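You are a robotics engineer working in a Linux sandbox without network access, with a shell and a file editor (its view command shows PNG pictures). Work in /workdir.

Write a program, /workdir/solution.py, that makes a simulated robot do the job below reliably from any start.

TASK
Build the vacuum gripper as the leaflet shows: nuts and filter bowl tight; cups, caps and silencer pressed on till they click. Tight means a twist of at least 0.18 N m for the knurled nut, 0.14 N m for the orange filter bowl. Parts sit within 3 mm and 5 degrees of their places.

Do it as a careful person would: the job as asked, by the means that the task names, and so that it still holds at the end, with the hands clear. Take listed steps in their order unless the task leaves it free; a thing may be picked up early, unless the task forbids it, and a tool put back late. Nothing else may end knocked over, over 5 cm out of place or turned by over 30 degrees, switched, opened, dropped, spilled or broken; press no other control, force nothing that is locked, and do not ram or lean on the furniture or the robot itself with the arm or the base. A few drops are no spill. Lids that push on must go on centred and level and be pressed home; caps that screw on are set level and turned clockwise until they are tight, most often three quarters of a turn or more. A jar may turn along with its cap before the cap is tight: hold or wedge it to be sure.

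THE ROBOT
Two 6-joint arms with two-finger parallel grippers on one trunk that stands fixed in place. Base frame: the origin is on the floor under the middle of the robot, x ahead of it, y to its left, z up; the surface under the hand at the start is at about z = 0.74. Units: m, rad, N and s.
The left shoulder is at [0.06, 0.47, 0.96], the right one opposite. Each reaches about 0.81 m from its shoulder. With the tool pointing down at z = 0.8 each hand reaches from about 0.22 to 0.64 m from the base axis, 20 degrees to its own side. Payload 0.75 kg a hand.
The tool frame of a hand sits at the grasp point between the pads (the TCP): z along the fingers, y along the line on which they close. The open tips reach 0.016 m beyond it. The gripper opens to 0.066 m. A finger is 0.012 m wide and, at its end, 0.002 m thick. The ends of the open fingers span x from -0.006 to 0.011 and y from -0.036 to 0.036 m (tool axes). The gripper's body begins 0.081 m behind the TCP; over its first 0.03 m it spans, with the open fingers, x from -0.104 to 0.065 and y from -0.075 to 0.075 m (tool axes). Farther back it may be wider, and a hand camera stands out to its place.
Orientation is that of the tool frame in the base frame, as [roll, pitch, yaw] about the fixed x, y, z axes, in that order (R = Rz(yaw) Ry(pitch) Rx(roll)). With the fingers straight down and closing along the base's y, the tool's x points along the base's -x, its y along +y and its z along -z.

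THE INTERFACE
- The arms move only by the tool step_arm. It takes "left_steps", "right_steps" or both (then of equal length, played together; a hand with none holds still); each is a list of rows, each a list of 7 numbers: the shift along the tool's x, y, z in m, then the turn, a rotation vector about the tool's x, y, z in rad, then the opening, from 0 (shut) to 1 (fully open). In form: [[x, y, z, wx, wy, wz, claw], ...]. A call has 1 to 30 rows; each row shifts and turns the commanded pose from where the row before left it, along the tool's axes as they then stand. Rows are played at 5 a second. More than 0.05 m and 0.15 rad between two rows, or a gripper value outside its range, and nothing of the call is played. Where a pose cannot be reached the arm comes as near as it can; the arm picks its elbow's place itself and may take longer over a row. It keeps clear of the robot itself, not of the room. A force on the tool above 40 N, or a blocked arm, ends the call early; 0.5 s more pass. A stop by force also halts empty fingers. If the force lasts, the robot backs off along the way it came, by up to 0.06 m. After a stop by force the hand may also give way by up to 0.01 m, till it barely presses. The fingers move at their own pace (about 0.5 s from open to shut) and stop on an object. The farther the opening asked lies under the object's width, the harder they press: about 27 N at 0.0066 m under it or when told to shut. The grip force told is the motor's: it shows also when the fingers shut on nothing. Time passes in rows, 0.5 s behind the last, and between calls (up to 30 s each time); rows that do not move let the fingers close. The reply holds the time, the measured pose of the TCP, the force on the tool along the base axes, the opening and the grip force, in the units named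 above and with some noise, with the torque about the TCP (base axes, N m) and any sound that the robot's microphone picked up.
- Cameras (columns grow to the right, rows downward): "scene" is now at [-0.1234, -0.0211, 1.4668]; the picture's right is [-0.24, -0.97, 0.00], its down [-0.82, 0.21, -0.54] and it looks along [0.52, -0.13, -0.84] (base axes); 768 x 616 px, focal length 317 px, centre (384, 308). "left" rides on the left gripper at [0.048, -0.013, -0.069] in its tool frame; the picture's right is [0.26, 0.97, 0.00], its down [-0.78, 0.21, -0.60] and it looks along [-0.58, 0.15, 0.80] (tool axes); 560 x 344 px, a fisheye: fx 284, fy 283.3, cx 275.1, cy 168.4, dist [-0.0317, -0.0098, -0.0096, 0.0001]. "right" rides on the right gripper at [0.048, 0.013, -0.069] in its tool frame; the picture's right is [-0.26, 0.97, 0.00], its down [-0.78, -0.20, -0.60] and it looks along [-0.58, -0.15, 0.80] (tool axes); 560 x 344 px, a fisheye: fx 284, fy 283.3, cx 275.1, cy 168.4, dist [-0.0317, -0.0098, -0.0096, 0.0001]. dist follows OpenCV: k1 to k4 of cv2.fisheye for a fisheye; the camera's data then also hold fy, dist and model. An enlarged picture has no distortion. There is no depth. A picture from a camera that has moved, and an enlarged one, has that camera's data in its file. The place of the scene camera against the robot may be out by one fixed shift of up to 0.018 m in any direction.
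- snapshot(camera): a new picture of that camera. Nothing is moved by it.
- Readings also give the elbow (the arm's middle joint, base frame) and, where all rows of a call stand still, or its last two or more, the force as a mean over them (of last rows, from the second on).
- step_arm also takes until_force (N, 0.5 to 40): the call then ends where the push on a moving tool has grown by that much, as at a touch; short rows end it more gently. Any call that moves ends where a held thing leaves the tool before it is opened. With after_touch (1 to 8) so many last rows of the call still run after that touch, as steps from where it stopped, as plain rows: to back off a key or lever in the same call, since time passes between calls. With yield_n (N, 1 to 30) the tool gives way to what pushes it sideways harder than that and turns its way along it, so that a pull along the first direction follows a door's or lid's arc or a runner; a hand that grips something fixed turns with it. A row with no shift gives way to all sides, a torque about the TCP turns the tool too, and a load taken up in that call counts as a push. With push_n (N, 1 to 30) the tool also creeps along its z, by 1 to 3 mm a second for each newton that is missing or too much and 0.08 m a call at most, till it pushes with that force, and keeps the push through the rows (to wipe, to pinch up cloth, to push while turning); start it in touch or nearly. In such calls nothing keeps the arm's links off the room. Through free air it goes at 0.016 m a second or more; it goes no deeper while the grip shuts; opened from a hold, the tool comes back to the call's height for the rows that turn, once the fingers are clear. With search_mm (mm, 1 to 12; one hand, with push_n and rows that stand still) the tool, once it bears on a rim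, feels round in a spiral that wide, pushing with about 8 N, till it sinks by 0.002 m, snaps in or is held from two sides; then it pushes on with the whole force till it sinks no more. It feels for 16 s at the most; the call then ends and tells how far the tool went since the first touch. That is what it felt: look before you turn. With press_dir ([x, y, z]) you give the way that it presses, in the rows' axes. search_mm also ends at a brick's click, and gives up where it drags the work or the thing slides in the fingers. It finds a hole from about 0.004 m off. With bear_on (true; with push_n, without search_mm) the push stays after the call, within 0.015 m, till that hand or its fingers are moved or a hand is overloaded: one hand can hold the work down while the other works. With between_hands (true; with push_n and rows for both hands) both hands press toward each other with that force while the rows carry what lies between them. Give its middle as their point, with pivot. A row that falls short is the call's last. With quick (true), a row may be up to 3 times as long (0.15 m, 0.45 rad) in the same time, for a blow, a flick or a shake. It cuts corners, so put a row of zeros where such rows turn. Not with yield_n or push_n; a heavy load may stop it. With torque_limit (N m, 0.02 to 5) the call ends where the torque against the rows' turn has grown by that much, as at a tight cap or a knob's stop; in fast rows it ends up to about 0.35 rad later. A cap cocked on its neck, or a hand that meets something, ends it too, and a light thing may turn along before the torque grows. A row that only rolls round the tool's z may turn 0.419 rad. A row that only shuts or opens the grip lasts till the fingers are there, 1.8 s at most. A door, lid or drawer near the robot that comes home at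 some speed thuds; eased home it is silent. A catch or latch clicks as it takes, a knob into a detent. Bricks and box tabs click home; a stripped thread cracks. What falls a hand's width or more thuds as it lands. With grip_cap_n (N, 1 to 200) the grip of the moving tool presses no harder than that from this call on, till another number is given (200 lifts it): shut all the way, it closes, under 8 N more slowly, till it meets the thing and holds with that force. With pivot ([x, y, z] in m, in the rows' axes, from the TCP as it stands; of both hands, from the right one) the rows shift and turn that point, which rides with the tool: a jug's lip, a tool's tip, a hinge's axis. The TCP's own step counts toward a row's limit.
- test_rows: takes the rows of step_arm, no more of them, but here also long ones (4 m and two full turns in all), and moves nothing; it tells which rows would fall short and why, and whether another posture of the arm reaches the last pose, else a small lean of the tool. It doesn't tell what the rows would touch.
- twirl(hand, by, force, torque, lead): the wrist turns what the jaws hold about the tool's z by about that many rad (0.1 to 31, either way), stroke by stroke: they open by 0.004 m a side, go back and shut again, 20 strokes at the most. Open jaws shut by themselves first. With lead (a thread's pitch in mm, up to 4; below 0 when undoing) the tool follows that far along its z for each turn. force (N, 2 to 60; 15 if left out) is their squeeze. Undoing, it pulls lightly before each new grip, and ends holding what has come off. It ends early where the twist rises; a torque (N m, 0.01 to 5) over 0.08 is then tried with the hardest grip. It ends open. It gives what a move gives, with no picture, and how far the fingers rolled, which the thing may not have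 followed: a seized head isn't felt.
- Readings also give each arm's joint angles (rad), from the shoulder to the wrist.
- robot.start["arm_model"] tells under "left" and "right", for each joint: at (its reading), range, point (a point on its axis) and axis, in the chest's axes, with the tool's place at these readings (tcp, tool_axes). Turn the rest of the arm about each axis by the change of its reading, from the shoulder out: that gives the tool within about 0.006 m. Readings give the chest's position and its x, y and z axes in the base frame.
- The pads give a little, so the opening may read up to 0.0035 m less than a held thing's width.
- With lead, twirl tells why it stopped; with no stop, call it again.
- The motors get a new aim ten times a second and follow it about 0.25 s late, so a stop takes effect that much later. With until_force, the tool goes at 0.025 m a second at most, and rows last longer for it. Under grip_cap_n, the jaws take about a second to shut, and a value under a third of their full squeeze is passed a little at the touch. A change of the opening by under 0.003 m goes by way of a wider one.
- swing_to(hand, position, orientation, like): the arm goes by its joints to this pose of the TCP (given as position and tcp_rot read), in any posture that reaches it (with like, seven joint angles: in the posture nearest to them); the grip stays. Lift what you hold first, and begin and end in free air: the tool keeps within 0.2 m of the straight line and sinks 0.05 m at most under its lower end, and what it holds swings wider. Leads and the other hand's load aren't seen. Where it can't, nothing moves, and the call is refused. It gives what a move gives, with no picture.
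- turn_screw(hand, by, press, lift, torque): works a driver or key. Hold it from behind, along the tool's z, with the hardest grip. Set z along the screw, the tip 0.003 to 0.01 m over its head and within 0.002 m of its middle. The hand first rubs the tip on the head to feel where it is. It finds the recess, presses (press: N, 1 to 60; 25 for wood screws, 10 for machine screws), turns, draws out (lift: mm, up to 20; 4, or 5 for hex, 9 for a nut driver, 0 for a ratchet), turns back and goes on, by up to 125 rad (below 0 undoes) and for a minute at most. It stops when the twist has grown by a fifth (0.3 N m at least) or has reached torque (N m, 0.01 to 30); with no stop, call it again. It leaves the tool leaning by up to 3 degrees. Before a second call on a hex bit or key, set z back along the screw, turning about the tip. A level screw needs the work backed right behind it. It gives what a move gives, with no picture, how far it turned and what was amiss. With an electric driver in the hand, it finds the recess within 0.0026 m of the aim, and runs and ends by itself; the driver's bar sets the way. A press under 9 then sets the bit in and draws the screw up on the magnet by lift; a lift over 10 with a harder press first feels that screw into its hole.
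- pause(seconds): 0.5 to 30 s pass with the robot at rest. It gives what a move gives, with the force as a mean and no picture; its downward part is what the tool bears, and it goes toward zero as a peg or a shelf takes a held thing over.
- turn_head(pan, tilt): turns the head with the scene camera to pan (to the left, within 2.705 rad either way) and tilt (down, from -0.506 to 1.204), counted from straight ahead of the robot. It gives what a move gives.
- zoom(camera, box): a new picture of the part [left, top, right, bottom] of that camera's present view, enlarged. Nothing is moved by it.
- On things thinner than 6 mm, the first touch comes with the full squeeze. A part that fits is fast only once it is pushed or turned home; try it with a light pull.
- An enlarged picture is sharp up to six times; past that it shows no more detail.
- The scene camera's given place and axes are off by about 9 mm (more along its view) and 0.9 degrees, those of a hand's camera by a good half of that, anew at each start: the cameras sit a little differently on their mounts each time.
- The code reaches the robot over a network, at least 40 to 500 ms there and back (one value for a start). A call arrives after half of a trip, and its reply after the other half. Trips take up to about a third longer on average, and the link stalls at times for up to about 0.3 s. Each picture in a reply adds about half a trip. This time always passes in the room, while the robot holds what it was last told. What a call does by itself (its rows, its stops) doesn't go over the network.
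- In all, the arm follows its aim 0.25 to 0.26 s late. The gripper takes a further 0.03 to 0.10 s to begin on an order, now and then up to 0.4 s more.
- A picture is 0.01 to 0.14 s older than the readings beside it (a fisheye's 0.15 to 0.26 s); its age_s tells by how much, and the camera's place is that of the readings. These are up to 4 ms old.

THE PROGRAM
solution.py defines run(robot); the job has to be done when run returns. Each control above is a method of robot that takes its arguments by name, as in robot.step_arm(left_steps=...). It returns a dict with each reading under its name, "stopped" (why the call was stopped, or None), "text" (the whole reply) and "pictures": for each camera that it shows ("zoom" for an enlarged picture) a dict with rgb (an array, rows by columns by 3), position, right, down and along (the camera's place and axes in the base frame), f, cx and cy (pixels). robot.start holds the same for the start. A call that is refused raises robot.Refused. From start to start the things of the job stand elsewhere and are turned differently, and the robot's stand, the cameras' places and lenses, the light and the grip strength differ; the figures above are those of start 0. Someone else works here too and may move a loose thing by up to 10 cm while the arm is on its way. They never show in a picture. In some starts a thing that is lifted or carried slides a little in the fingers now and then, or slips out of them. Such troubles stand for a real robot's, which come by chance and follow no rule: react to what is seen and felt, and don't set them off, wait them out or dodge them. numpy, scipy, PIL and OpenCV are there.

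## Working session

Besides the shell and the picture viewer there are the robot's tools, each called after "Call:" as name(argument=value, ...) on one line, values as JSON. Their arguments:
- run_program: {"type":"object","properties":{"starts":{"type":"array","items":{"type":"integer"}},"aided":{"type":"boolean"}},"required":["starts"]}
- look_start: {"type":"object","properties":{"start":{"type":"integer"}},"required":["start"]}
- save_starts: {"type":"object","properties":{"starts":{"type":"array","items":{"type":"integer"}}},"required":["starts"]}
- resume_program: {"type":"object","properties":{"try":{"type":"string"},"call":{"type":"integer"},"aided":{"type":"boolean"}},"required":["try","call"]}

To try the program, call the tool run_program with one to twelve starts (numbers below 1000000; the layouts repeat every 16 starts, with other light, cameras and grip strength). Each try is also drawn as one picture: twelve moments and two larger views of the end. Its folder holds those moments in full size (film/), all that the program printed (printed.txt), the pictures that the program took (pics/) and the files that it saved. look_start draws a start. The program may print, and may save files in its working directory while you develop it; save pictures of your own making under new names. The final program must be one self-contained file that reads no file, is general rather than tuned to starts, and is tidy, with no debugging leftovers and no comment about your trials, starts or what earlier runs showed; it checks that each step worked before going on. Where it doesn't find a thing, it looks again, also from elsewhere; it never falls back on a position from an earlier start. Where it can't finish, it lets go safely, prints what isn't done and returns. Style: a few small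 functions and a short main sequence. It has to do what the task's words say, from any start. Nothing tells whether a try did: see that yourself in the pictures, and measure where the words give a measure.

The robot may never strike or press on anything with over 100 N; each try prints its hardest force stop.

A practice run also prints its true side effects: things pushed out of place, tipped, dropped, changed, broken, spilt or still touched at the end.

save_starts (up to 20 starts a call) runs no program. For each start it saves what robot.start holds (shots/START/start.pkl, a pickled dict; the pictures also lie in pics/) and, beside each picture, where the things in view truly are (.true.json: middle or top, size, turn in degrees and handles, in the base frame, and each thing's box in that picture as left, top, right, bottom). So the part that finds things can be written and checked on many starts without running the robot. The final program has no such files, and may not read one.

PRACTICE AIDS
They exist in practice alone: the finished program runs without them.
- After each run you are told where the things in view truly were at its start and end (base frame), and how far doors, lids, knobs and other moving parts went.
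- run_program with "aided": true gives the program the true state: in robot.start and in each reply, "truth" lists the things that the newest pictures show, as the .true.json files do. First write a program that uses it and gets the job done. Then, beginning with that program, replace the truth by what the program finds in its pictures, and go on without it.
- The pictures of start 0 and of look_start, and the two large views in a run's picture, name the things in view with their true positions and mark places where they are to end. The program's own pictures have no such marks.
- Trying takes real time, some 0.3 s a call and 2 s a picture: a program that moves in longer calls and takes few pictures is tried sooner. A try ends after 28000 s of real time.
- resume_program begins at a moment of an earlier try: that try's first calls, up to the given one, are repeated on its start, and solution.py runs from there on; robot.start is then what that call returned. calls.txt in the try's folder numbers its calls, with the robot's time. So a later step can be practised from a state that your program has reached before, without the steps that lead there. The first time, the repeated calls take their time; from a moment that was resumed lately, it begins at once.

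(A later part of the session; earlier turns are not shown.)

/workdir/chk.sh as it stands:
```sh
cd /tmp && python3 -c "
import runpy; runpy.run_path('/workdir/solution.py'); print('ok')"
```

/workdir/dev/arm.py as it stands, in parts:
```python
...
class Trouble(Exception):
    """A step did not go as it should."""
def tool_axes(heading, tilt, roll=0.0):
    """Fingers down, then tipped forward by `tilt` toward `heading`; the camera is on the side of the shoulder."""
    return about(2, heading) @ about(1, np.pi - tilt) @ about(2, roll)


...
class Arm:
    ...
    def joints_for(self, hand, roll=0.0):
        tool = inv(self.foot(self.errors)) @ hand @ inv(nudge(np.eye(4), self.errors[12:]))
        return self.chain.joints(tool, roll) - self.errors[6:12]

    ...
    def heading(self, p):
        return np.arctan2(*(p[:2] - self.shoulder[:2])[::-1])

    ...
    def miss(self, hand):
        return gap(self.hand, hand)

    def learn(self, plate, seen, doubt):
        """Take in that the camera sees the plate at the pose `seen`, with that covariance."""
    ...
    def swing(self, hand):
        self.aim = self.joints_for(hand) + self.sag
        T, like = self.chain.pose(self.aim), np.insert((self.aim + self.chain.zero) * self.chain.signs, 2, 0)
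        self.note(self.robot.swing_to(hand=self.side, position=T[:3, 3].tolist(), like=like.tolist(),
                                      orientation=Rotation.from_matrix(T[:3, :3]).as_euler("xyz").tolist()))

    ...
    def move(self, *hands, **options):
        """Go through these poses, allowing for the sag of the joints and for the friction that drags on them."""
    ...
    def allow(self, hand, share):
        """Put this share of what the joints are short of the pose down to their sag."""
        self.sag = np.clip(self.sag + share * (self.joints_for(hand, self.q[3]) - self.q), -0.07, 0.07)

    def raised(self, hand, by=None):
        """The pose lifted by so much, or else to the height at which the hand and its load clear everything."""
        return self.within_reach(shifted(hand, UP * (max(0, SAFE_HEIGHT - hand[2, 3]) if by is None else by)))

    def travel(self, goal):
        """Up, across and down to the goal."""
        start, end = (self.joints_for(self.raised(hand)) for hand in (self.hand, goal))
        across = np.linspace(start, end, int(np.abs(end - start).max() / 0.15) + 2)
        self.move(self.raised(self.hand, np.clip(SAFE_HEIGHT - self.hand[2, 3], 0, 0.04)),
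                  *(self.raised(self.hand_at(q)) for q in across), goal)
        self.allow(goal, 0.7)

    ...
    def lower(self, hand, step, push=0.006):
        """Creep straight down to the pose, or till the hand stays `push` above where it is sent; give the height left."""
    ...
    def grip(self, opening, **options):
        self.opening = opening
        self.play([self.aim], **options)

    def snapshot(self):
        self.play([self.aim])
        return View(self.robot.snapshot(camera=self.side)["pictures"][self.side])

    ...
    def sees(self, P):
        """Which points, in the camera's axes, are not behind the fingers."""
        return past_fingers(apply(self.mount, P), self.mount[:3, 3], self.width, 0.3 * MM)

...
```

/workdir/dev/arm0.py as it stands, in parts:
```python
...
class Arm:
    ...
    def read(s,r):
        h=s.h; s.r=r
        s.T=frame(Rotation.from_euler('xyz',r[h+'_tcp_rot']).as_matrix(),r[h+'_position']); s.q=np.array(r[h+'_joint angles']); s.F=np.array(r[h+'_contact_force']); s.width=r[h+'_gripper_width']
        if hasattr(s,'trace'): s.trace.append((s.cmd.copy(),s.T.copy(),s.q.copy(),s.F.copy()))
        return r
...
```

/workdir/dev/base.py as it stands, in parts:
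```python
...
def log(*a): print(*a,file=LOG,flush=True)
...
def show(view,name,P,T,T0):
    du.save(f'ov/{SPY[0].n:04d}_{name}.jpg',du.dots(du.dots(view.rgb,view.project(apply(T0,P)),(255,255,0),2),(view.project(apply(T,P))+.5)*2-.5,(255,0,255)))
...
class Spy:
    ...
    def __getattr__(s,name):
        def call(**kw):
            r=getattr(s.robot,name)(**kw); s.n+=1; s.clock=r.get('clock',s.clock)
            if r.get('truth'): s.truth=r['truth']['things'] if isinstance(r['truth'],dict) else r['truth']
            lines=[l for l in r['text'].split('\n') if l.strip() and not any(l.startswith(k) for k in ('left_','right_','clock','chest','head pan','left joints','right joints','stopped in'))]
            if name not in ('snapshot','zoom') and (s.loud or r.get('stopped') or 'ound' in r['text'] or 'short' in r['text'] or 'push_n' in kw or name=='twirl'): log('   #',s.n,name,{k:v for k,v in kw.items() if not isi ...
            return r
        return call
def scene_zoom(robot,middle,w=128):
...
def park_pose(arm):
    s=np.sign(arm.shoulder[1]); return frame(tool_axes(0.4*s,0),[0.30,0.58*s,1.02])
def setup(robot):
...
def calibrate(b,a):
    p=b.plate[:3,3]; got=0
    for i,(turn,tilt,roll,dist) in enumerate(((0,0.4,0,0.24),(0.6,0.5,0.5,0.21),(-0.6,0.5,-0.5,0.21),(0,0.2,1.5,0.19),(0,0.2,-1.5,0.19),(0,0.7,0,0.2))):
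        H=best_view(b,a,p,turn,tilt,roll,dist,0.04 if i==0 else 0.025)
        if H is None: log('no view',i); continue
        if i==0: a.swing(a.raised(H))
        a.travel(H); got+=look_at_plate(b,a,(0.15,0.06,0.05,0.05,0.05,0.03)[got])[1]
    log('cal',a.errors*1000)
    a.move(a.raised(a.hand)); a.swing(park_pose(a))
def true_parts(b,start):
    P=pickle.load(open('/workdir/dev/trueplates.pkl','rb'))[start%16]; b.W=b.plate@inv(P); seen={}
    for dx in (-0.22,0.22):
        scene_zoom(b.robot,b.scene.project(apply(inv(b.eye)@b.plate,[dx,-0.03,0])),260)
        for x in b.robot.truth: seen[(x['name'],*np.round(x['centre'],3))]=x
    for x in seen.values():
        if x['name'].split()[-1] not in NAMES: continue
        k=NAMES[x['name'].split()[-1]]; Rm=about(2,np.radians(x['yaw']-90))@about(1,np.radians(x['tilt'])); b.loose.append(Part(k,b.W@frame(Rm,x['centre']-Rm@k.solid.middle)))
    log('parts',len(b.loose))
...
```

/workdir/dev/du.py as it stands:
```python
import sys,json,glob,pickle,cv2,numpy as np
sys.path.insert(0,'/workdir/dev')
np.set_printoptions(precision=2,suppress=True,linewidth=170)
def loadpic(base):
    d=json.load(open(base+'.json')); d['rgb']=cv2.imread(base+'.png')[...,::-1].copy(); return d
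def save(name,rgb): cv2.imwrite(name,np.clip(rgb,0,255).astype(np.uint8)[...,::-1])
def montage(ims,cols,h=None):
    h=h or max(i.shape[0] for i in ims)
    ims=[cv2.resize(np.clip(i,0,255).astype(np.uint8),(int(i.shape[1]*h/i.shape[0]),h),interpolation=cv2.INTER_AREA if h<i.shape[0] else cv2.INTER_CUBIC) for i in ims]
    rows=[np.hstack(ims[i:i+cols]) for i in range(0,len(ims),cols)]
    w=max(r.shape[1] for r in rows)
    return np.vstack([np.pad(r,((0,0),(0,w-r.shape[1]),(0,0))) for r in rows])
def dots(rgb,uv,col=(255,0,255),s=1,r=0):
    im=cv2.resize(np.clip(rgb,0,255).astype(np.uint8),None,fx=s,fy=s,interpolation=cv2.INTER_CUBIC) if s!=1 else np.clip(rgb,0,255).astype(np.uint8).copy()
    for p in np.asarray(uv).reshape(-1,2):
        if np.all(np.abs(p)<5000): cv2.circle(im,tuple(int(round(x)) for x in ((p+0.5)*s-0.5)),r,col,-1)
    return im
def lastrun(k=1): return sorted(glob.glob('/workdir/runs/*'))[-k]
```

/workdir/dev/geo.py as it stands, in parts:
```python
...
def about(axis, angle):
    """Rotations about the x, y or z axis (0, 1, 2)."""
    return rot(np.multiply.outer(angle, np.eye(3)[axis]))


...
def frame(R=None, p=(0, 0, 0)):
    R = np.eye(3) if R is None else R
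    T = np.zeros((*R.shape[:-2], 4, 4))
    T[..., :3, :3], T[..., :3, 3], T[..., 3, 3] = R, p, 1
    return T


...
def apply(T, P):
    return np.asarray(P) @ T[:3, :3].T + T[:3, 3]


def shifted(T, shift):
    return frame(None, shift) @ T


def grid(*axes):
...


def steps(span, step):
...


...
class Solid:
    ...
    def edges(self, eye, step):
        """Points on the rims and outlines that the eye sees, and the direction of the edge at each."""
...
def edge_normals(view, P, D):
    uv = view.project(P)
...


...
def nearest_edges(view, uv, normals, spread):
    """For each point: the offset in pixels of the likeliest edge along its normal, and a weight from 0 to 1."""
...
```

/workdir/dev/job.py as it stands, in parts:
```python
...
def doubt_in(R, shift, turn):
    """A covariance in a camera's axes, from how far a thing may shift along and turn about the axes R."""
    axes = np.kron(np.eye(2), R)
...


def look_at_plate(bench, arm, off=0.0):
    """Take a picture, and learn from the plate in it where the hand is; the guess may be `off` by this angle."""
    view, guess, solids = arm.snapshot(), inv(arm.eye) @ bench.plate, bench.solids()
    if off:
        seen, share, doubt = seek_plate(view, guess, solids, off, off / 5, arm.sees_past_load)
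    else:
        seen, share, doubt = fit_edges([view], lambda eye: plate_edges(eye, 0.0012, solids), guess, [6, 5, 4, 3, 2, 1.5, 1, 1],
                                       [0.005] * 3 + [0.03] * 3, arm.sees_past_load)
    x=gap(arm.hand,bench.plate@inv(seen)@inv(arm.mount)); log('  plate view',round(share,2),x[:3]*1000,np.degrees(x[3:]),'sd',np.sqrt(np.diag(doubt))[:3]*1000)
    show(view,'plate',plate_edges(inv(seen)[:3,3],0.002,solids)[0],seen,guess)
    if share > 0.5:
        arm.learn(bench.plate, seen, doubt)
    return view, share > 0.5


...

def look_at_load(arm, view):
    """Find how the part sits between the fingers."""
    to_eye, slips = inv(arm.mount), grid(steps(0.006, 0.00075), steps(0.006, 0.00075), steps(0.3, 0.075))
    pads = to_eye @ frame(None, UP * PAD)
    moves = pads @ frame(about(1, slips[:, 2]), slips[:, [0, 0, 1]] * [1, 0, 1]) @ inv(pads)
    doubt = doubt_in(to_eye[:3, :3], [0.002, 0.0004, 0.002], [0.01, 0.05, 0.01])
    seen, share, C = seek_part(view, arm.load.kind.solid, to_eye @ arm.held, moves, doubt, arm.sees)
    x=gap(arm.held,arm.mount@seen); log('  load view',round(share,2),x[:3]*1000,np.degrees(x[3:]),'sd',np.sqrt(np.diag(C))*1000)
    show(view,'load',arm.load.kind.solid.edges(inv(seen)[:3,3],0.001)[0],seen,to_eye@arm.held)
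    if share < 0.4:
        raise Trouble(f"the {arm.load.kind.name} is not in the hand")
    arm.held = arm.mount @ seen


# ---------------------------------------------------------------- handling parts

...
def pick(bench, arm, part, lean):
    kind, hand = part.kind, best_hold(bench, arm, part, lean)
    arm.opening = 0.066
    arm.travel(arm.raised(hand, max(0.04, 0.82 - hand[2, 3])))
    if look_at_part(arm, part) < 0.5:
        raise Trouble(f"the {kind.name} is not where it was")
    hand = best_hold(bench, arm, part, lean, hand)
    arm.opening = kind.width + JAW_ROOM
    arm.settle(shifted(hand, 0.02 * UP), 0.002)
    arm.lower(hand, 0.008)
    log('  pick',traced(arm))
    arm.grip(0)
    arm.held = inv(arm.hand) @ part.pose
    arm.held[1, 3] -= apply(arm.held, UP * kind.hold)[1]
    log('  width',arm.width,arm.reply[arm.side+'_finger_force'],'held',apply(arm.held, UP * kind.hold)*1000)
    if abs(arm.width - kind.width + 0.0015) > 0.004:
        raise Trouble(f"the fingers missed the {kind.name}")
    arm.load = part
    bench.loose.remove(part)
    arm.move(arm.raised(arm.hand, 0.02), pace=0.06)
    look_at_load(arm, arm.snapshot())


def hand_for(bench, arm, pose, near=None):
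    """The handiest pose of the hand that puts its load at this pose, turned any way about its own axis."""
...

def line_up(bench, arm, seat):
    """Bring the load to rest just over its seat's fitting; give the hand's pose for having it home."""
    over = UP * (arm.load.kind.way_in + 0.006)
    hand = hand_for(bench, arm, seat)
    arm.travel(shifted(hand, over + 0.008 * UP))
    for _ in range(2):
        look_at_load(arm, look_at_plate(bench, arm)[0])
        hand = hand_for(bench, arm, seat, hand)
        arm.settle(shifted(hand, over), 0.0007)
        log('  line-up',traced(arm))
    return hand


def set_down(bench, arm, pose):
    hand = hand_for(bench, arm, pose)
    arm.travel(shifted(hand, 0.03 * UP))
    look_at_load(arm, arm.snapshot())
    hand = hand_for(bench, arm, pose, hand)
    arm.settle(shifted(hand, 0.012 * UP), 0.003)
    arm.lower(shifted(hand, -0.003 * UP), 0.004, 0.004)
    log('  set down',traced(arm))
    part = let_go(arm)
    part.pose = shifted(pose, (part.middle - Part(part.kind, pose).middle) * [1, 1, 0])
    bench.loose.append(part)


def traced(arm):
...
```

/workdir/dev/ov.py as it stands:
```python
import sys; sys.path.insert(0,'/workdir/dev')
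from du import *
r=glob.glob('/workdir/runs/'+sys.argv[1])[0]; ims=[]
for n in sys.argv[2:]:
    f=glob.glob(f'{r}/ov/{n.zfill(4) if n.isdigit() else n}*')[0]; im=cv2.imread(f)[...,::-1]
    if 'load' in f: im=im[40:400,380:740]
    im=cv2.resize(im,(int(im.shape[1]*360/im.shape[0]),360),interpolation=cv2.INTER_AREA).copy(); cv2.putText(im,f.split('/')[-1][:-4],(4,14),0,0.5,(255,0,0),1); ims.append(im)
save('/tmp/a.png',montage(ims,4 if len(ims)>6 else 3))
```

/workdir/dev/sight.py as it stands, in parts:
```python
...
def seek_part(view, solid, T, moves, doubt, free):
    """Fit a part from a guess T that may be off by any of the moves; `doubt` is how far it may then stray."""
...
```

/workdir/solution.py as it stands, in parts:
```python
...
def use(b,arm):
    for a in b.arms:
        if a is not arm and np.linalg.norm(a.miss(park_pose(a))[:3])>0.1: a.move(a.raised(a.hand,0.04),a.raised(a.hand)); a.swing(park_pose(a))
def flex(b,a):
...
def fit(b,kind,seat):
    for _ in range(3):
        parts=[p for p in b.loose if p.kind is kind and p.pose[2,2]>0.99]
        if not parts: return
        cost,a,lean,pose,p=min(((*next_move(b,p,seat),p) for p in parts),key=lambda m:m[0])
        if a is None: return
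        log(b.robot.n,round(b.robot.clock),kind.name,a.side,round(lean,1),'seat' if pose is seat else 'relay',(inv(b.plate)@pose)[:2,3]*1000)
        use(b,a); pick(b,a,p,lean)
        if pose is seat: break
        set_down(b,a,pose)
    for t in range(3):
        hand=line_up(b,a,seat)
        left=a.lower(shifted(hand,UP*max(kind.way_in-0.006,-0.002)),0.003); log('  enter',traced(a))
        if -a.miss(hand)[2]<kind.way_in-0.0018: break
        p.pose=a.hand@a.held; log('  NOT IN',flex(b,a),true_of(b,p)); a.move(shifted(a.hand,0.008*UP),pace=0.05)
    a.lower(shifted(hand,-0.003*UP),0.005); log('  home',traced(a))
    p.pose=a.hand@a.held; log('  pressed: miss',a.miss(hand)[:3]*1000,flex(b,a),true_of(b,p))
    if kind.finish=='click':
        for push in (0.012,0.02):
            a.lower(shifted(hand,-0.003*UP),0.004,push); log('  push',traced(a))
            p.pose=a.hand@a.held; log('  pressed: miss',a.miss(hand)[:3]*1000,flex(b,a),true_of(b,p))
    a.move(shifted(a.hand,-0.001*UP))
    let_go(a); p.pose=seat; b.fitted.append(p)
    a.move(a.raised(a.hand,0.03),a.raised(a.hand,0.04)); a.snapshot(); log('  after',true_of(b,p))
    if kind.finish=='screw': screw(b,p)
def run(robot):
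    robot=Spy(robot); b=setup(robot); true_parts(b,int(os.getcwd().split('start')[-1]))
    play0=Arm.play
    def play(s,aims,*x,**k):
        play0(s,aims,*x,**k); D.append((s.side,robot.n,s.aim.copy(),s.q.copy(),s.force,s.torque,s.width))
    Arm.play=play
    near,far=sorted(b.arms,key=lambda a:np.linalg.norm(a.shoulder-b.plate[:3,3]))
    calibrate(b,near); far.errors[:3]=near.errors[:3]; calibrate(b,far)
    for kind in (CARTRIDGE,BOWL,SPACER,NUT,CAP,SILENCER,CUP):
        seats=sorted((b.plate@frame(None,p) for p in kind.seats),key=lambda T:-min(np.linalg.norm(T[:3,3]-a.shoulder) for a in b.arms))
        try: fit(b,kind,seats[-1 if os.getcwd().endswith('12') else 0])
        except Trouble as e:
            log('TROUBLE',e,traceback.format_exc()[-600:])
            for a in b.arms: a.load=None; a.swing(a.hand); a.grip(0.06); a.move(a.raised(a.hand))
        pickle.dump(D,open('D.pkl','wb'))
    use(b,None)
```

View /tmp/a.png

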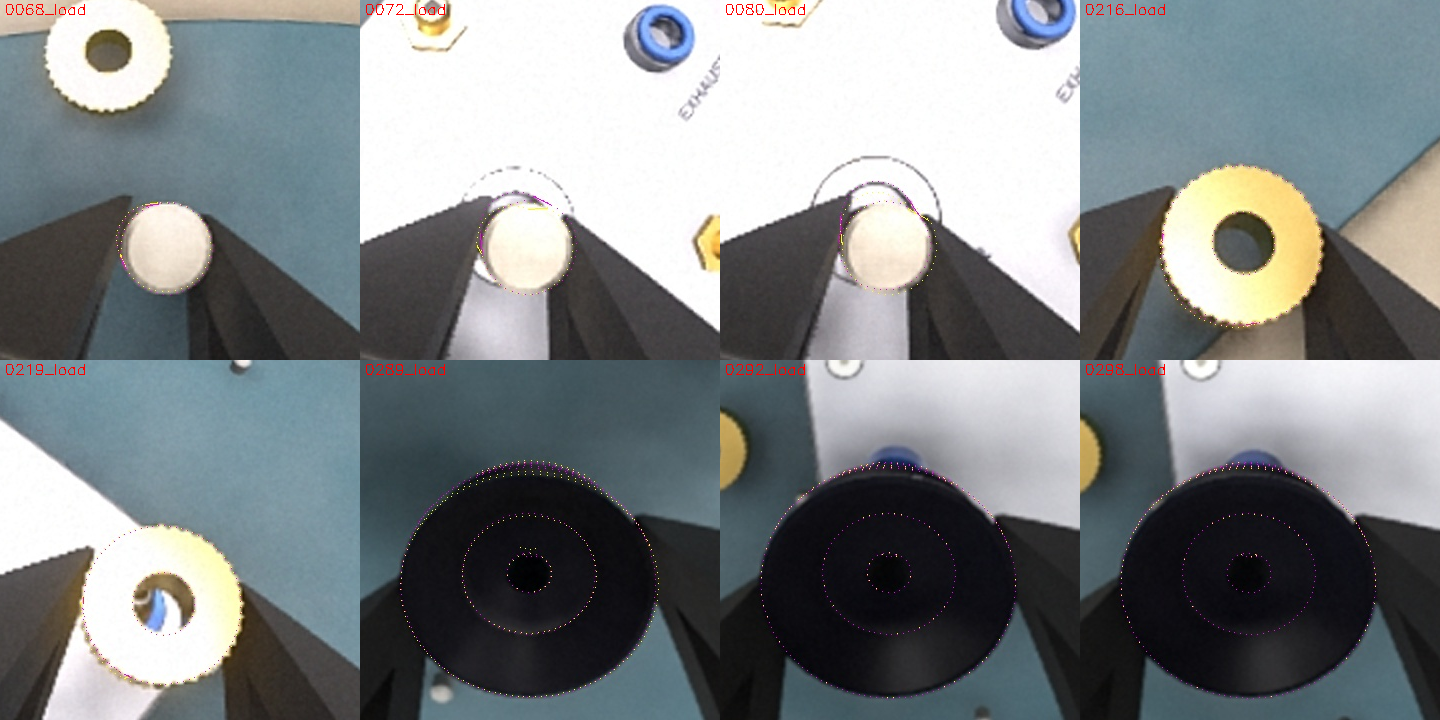

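```bash
cd /workdir/dev
python3 - <<'E'
s=open('job.py').read()
a=s.index('def look_at_load'); b=s.index('# ---------------------------------------------------------------- handling')
s=s[:a]+'''def has_slid(arm, view):
    """Whether the edges of the part in the hand have moved since it was last found there."""
    T = inv(arm.mount) @ arm.held
    P, D = arm.load.kind.solid.edges(inv(T)[:3, 3], MM)
    P, D = apply(T, P), D @ T[:3, :3].T
    uv, normals = edge_normals(view, P[arm.sees(P)], D[arm.sees(P)])
    (then, sure_then), (now, sure_now) = (nearest_edges(v, uv, normals, 2.5) for v in (arm.last_view, view))
    moved = np.average(abs(now - then) > 1, weights=sure_then * sure_now + 1e-6)
    log('  moved',round(moved,2))
    return moved > 0.4


def look_at_load(arm, view, fresh=False):
    """Find how the part sits between the fingers, if it is freshly taken or has slid."""
    if abs(arm.width - arm.load.kind.width + 0.0015) > 0.004:
        raise Trouble(f"the {arm.load.kind.name} is not in the hand")
    if not fresh and not has_slid(arm, view):
        return
    to_eye, slips = inv(arm.mount), grid(steps(0.006, 0.00075), steps(0.009, 0.00075), steps(0.3, 0.075))
    pads = to_eye @ frame(None, UP * PAD)
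    moves = pads @ frame(about(1, slips[:, 2]), slips[:, [0, 0, 1]] * [1, 0, 1]) @ inv(pads)
    still, slid = (seek_part(view, arm.load.kind.solid, to_eye @ arm.held, m, doubt_in(to_eye[:3, :3], shift, [0.003, turn, 0.003]), arm.sees)
                   for m, shift, turn in ((np.eye(4)[None], [6e-4, 3e-4, 3e-4], 0.003), (moves, [0.002, 3e-4, 0.002], 0.01)))
    seen, share, C = slid if slid[1] > still[1] + 0.12 else still
    x=gap(arm.held,arm.mount@seen); log('  load view',round(still[1],2),round(slid[1],2),x[:3]*1000,np.degrees(x[3:]))
    show(view,'load',arm.load.kind.solid.edges(inv(seen)[:3,3],0.001)[0],seen,to_eye@arm.held)
    arm.held, arm.last_view = arm.mount @ seen, view


'''+s[b:]
s=s.replace("""pace=0.06)
    look_at_load(arm, arm.snapshot())
""","""pace=0.06)
    look_at_load(arm, arm.snapshot(), fresh=True)
""")
a=s.index('def line_up'); b=s.index('def set_down')
s=s[:a]+'''def line_up(bench, arm, seat):
    """Bring the load to rest just over its seat's fitting; give the hand's pose for having it home."""
    over = UP * (arm.load.kind.way_in + 0.014)
    hand = hand_for(bench, arm, seat)
    arm.travel(shifted(hand, over))
    look_at_load(arm, look_at_plate(bench, arm)[0])
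    return hand_for(bench, arm, seat, hand)


'''+s[b:]
s=s.replace("arm.learn(bench.plate, seen, doubt)","arm.learn(bench.plate, seen, 3 * doubt)")
open('job.py','w').write(s)
s=open('base.py').read()
s=s.replace("(s.loud or r.get('stopped') or 'ound' in r['text'] or 'short' in r['text'] or 'push_n' in kw or name=='twirl')","(s.loud or r.get('stopped') or ' '.join(lines) not in s.known)")
s=s.replace("            return r\n","            if not any(k in r['text'].lower() for k in ('click','thud','crack')): s.known.add(' '.join(lines))\n            return r\n").replace("s.D=[]","s.D=[]; s.known=set()")
s=s.replace("        if i==0: a.swing(a.raised(H))\n","")
s=s.replace("    a.move(a.raised(a.hand)); a.swing(park_pose(a))\n","    a.travel(park_pose(a))\n")
s=s.replace("seen={}\n","t=b.robot.start['truth']; t=t['things'] if isinstance(t,dict) else t; seen={(x['name'],*np.round(x['centre'],2)):x for x in t}\n").replace("np.round(x['centre'],3))]=x","np.round(x['centre'],2))]=x").replace("for dx in (-0.22,0.22):","for dx in (0.22,):")
open('base.py','w').write(s)
s=open('../solution.py').read()
s=s.replace("a.move(a.raised(a.hand,0.04),a.raised(a.hand)); a.swing(park_pose(a))","a.travel(park_pose(a))")
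s=s.replace("def run(robot):\n    robot=Spy(robot); b=setup(robot)",'''def control(robot):
    arms=[Arm(robot,h,frame(None,[0.5,0,0.76])) for h in ('left','right')]
    for a in arms: a.swing(park_pose(a))
    for a,p,tilt,roll in ((arms[1],[0.44,-0.15,0.85],0,0.5),(arms[1],[0.55,-0.05,0.85],0.35,0),(arms[0],[0.5,-0.05,0.85],0.6,2.6)):
        H=frame(tool_axes(a.heading(np.array(p)),tilt,roll),p)
        for rep in range(2):
          for mode in ('joint','cart'):
            for wig in (0,0.05):
                a.travel(shifted(H,[0.01,0.01*(-1)**rep,0.06])); a.move(shifted(H,0.03*UP)); a.allow(shifted(H,0.03*UP),0.7); level=0.03; out=[]
                W=np.array([0,0,0,0,0,wig])
                for i in range(8):
                    level-=0.003; T=shifted(H,level*UP)
                    if mode=='joint':
                        q=a.joints_for(T); lag=a.sag+DRAG*np.clip((q-a.q)/0.001,-1,1); aim=q+lag
                    else:
                        m=a.miss(T)[:3]*[0.7,0.7,0]-[0,0,0.003]; aim=a.aim+a.joints_for(shifted(a.hand,m))-a.q
                    a.play([(a.aim+aim)/2+W,aim]); m=a.miss(T); out.append(m[:3]*1000)
                    if mode=='joint': a.allow(shifted(T,-m[2]*UP),0.5)
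                out=np.array(out); log(a.side,tilt,mode,wig,'lat',np.hypot(*out[:,:2].T).round(1),'z',out[:,2].round(1))
        a.travel(park_pose(a))
def run(robot):
    robot=Spy(robot)
    if os.getcwd().endswith('13'): return control(robot)
    b=setup(robot)''')
s=s.replace("""0.003); log('  enter',traced(a))""","""0.003); log('  enter',traced(a))""")
s=s.replace("a.lower(shifted(hand,-0.003*UP),0.005); log('  home'","a.lower(shifted(hand,-0.003*UP),0.005,0.004); log('  home'")
s=s.replace("for push in (0.012,0.02):\n            a.lower(shifted(hand,-0.003*UP),0.004,push)","for push in (0.014,):\n            a.lower(shifted(hand,-0.006*UP),0.003,push)")
s=s.replace("a.load=None; a.swing(a.hand); a.grip(0.06)","a.load=None; a.grip(0.06)")
open('../solution.py','w').write(s)
E
cd ..; sh chk.sh
```

```text
ok
```

Call:
run_program(starts=[12,13,4], aided=true)

```text
start 12: the program ran to its end; ended at 723 s after 425 calls; force stops 0; side effects: none; picture: runs/019_start12/film.png
truly, at the start (base frame, m): blue spacer middle [0.592, -0.152, 0.756], turned 124.0 degrees; blue spacer middle [0.313, 0.161, 0.756], turned 95.0 degrees; blue spacer middle [0.356, -0.112, 0.756], turned 79.0 degrees; blue spacer middle [0.326, 0.28, 0.756], turned 164.0 degrees; filter cartridge middle [0.475, 0.278, 0.761], turned -18.0 degrees; knurled nut middle [0.308, 0.213, 0.754], turned 45.0 degrees; suction cup middle [0.398, -0.397, 0.761], turned -132.0 degrees; knurled nut middle [0.61, 0.203, 0.748], turned -107.0 degrees; suction cup middle [0.523, -0.269, 0.761], turned 109.0 degrees; knurled nut middle [0.48, 0.143, 0.754], turned -59.0 degrees; suction cup middle [0.52, 0.089, 0.761], turned 10.0 degrees; knurled nut middle [0.47, 0.319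, 0.754], turned 150.0 degrees; suction cup middle [0.411, -0.326, 0.761], turned -132.0 degrees; red blanking cap middle [0.374, -0.161, 0.756], turned 63.0 degrees; orange filter bowl middle [0.349, -0.001, 0.764], turned -68.0 degrees; bronze silencer middle [0.356, -0.307, 0.766], turned -54.0 degrees
truly, at the end (base frame, m): blue spacer middle [0.592, -0.152, 0.756], turned 124.0 degrees; blue spacer middle [0.313, 0.161, 0.756], turned 95.0 degrees; blue spacer middle [0.448, -0.144, 0.774], turned -1.0 degrees; blue spacer middle [0.326, 0.28, 0.756], turned 164.0 degrees; filter cartridge middle [0.474, 0.279, 0.761], turned -18.0 degrees; knurled nut middle [0.308, 0.213, 0.754], turned 45.0 degrees; suction cup middle [0.398, -0.397, 0.761], turned -132.0 degrees; knurled nut middle [0.611, 0.203, 0.748], turned -107.0 degrees; suction cup middle [0.523, -0.269, 0.761], turned 109.0 degrees; knurled nut middle [0.48, 0.143, 0.754], turned -59.0 degrees; suction cup middle [0.52, 0.089, 0.761], turned 10.0 degrees; knurled nut middle [0.448, -0.144, 0.788], turned -148.0 degrees; suction cup middle [0.448, -0.144, 0.809], turned -89.0 degrees; red blanking cap middle [0.609, -0.219, 0.748], turned -60.0 degrees; red blanking cap middle [0.442, -0.069, 0.778], turned 5.0 degrees; orange filter bowl middle [0.486, -0.041, 0.783], turned -60.0 degrees

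start 13: the program crashed; ended at 109 s after 83 calls; force stops 0; side effects: none; picture: runs/019_start13/film.png
truly, at the start (base frame, m): blue spacer middle [0.479, 0.291, 0.756], turned -48.0 degrees; blue spacer middle [0.398, 0.085, 0.756], turned -51.0 degrees; blue spacer middle [0.58, 0.157, 0.756], turned 32.0 degrees; blue spacer middle [0.368, -0.027, 0.756], turned 173.0 degrees; filter cartridge middle [0.29, 0.142, 0.761], turned 7.0 degrees; knurled nut middle [0.334, 0.318, 0.754], turned 40.0 degrees; suction cup middle [0.353, -0.1, 0.761], turned 78.0 degrees; knurled nut middle [0.532, 0.326, 0.754], turned 113.0 degrees; suction cup middle [0.595, -0.244, 0.761], turned 74.0 degrees; knurled nut middle [0.456, 0.204, 0.754], turned -53.0 degrees; suction cup middle [0.525, -0.247, 0.761], turned 85.0 degrees; knurled nut middle [0.397, 0.28, 0.754], turned -30.0 degrees; suction cup middle [0.341, -0.296, 0.761], turned -95.0 degrees; red blanking cap middle [0.685, -0.283, 0.748], turned -76.0 degrees; red blanking cap middle [0.588, -0.347, 0.756], turned 45.0 degrees; orange filter bowl middle [0.555, 0.265, 0.764], turned -179.0 degrees
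truly, at the end (base frame, m): blue spacer middle [0.479, 0.291, 0.756], turned -48.0 degrees; blue spacer middle [0.398, 0.085, 0.756], turned -51.0 degrees; blue spacer middle [0.58, 0.157, 0.756], turned 32.0 degrees; blue spacer middle [0.368, -0.027, 0.756], turned 173.0 degrees; filter cartridge middle [0.29, 0.142, 0.761], turned 7.0 degrees; knurled nut middle [0.334, 0.318, 0.754], turned 40.0 degrees; suction cup middle [0.353, -0.1, 0.761], turned 78.0 degrees; knurled nut middle [0.532, 0.326, 0.754], turned 113.0 degrees; suction cup middle [0.595, -0.244, 0.761], turned 74.0 degrees; knurled nut middle [0.456, 0.204, 0.754], turned -53.0 degrees; suction cup middle [0.525, -0.247, 0.761], turned 85.0 degrees; knurled nut middle [0.397, 0.28, 0.754], turned -30.0 degrees; suction cup middle [0.341, -0.296, 0.761], turned -95.0 degrees; red blanking cap middle [0.588, -0.347, 0.756], turned 45.0 degrees; orange filter bowl middle [0.555, 0.265, 0.764], turned -179.0 degrees; bronze silencer middle [0.509, -0.145, 0.766], turned 68.0 degrees
Traceback (most recent call last):
  File "solution.py", line 79, in run
    if os.getcwd().endswith('13'): return control(robot)
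                                          ~~~~~~~^^^^^^^
  File "solution.py", line 65, in control
    a.travel(shifted(H,[0.01,0.01*(-1)**rep,0.06])); a.move(shifted(H,0.03*UP)); a.allow(shifted(H,0.03*UP),0.7); level=0.03; out=[]
    ~~~~~~~~^^^^^^^^^^^^^^^^^^^^^^^^^^^^^^^^^^^^^^^
  File "/workdir/dev/arm.py", line 175, in travel
    self.move(self.raised(self.hand, np.clip(SAFE_HEIGHT - self.hand[2, 3], 0, 0.04)),
    ~~~~~~~~~^^^^^^^^^^^^^^^^^^^^^^^^^^^^^^^^^^^^^^^^^^^^^^^^^^^^^^^^^^^^^^^^^^^^^^^^^
  File "/workdir/dev/arm.py", line 158, in move
    raise Trouble("a pose is out of reach")
arm.Trouble: a pose is out of reach

start 4: the program ran to its end; ended at 788 s after 415 calls; force stops 0; side effects: none; picture: runs/019_start4/film.png
truly, at the start (base frame, m): blue spacer middle [0.598, 0.165, 0.756], turned -101.0 degrees; blue spacer middle [0.398, 0.206, 0.756], turned 87.0 degrees; blue spacer middle [0.374, -0.135, 0.756], turned -90.0 degrees; blue spacer middle [0.353, -0.305, 0.756], turned 58.0 degrees; filter cartridge middle [0.584, 0.129, 0.761], turned 115.0 degrees; knurled nut middle [0.333, -0.208, 0.754], turned -128.0 degrees; suction cup middle [0.528, -0.338, 0.761], turned 111.0 degrees; knurled nut middle [0.343, 0.035, 0.754], turned 178.0 degrees; suction cup middle [0.598, -0.427, 0.761], turned -111.0 degrees; knurled nut middle [0.342, 0.182, 0.754], turned -141.0 degrees; suction cup middle [0.414, -0.5, 0.761], turned -10.0 degrees; knurled nut middle [0.515, 0.174, 0.754], turned 140.0 degrees; suction cup middle [0.402, -0.409, 0.761], turned -101.0 degrees; red blanking cap middle [0.456, -0.443, 0.756], turned 161.0 degrees; red blanking cap middle [0.572, -0.169, 0.756], turned -151.0 degrees; orange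 filter bowl middle [0.325, -0.101, 0.764], turned -15.0 degrees
truly, at the end (base frame, m): blue spacer middle [0.598, 0.165, 0.756], turned -101.0 degrees; blue spacer middle [0.398, 0.206, 0.756], turned 87.0 degrees; blue spacer middle [0.524, -0.094, 0.774], turned 90.0 degrees; blue spacer middle [0.353, -0.305, 0.756], turned 58.0 degrees; filter cartridge middle [0.411, -0.001, 0.761], turned 91.0 degrees; knurled nut middle [0.524, -0.094, 0.788], turned 76.0 degrees; suction cup middle [0.524, -0.094, 0.809], turned -49.0 degrees; knurled nut middle [0.343, 0.035, 0.754], turned 178.0 degrees; suction cup middle [0.598, -0.427, 0.761], turned -111.0 degrees; knurled nut middle [0.342, 0.182, 0.754], turned -141.0 degrees; suction cup middle [0.414, -0.5, 0.761], turned -10.0 degrees; knurled nut middle [0.515, 0.174, 0.754], turned 140.0 degrees; suction cup middle [0.402, -0.409, 0.761], turned -101.0 degrees; red blanking cap middle [0.53, -0.169, 0.78], turned 176.0 degrees; red blanking cap middle [0.572, -0.169, 0.756], turned -152.0 degrees; orange filter bowl middle [0.486, -0.141, 0.783], turned 48.0 degrees
```

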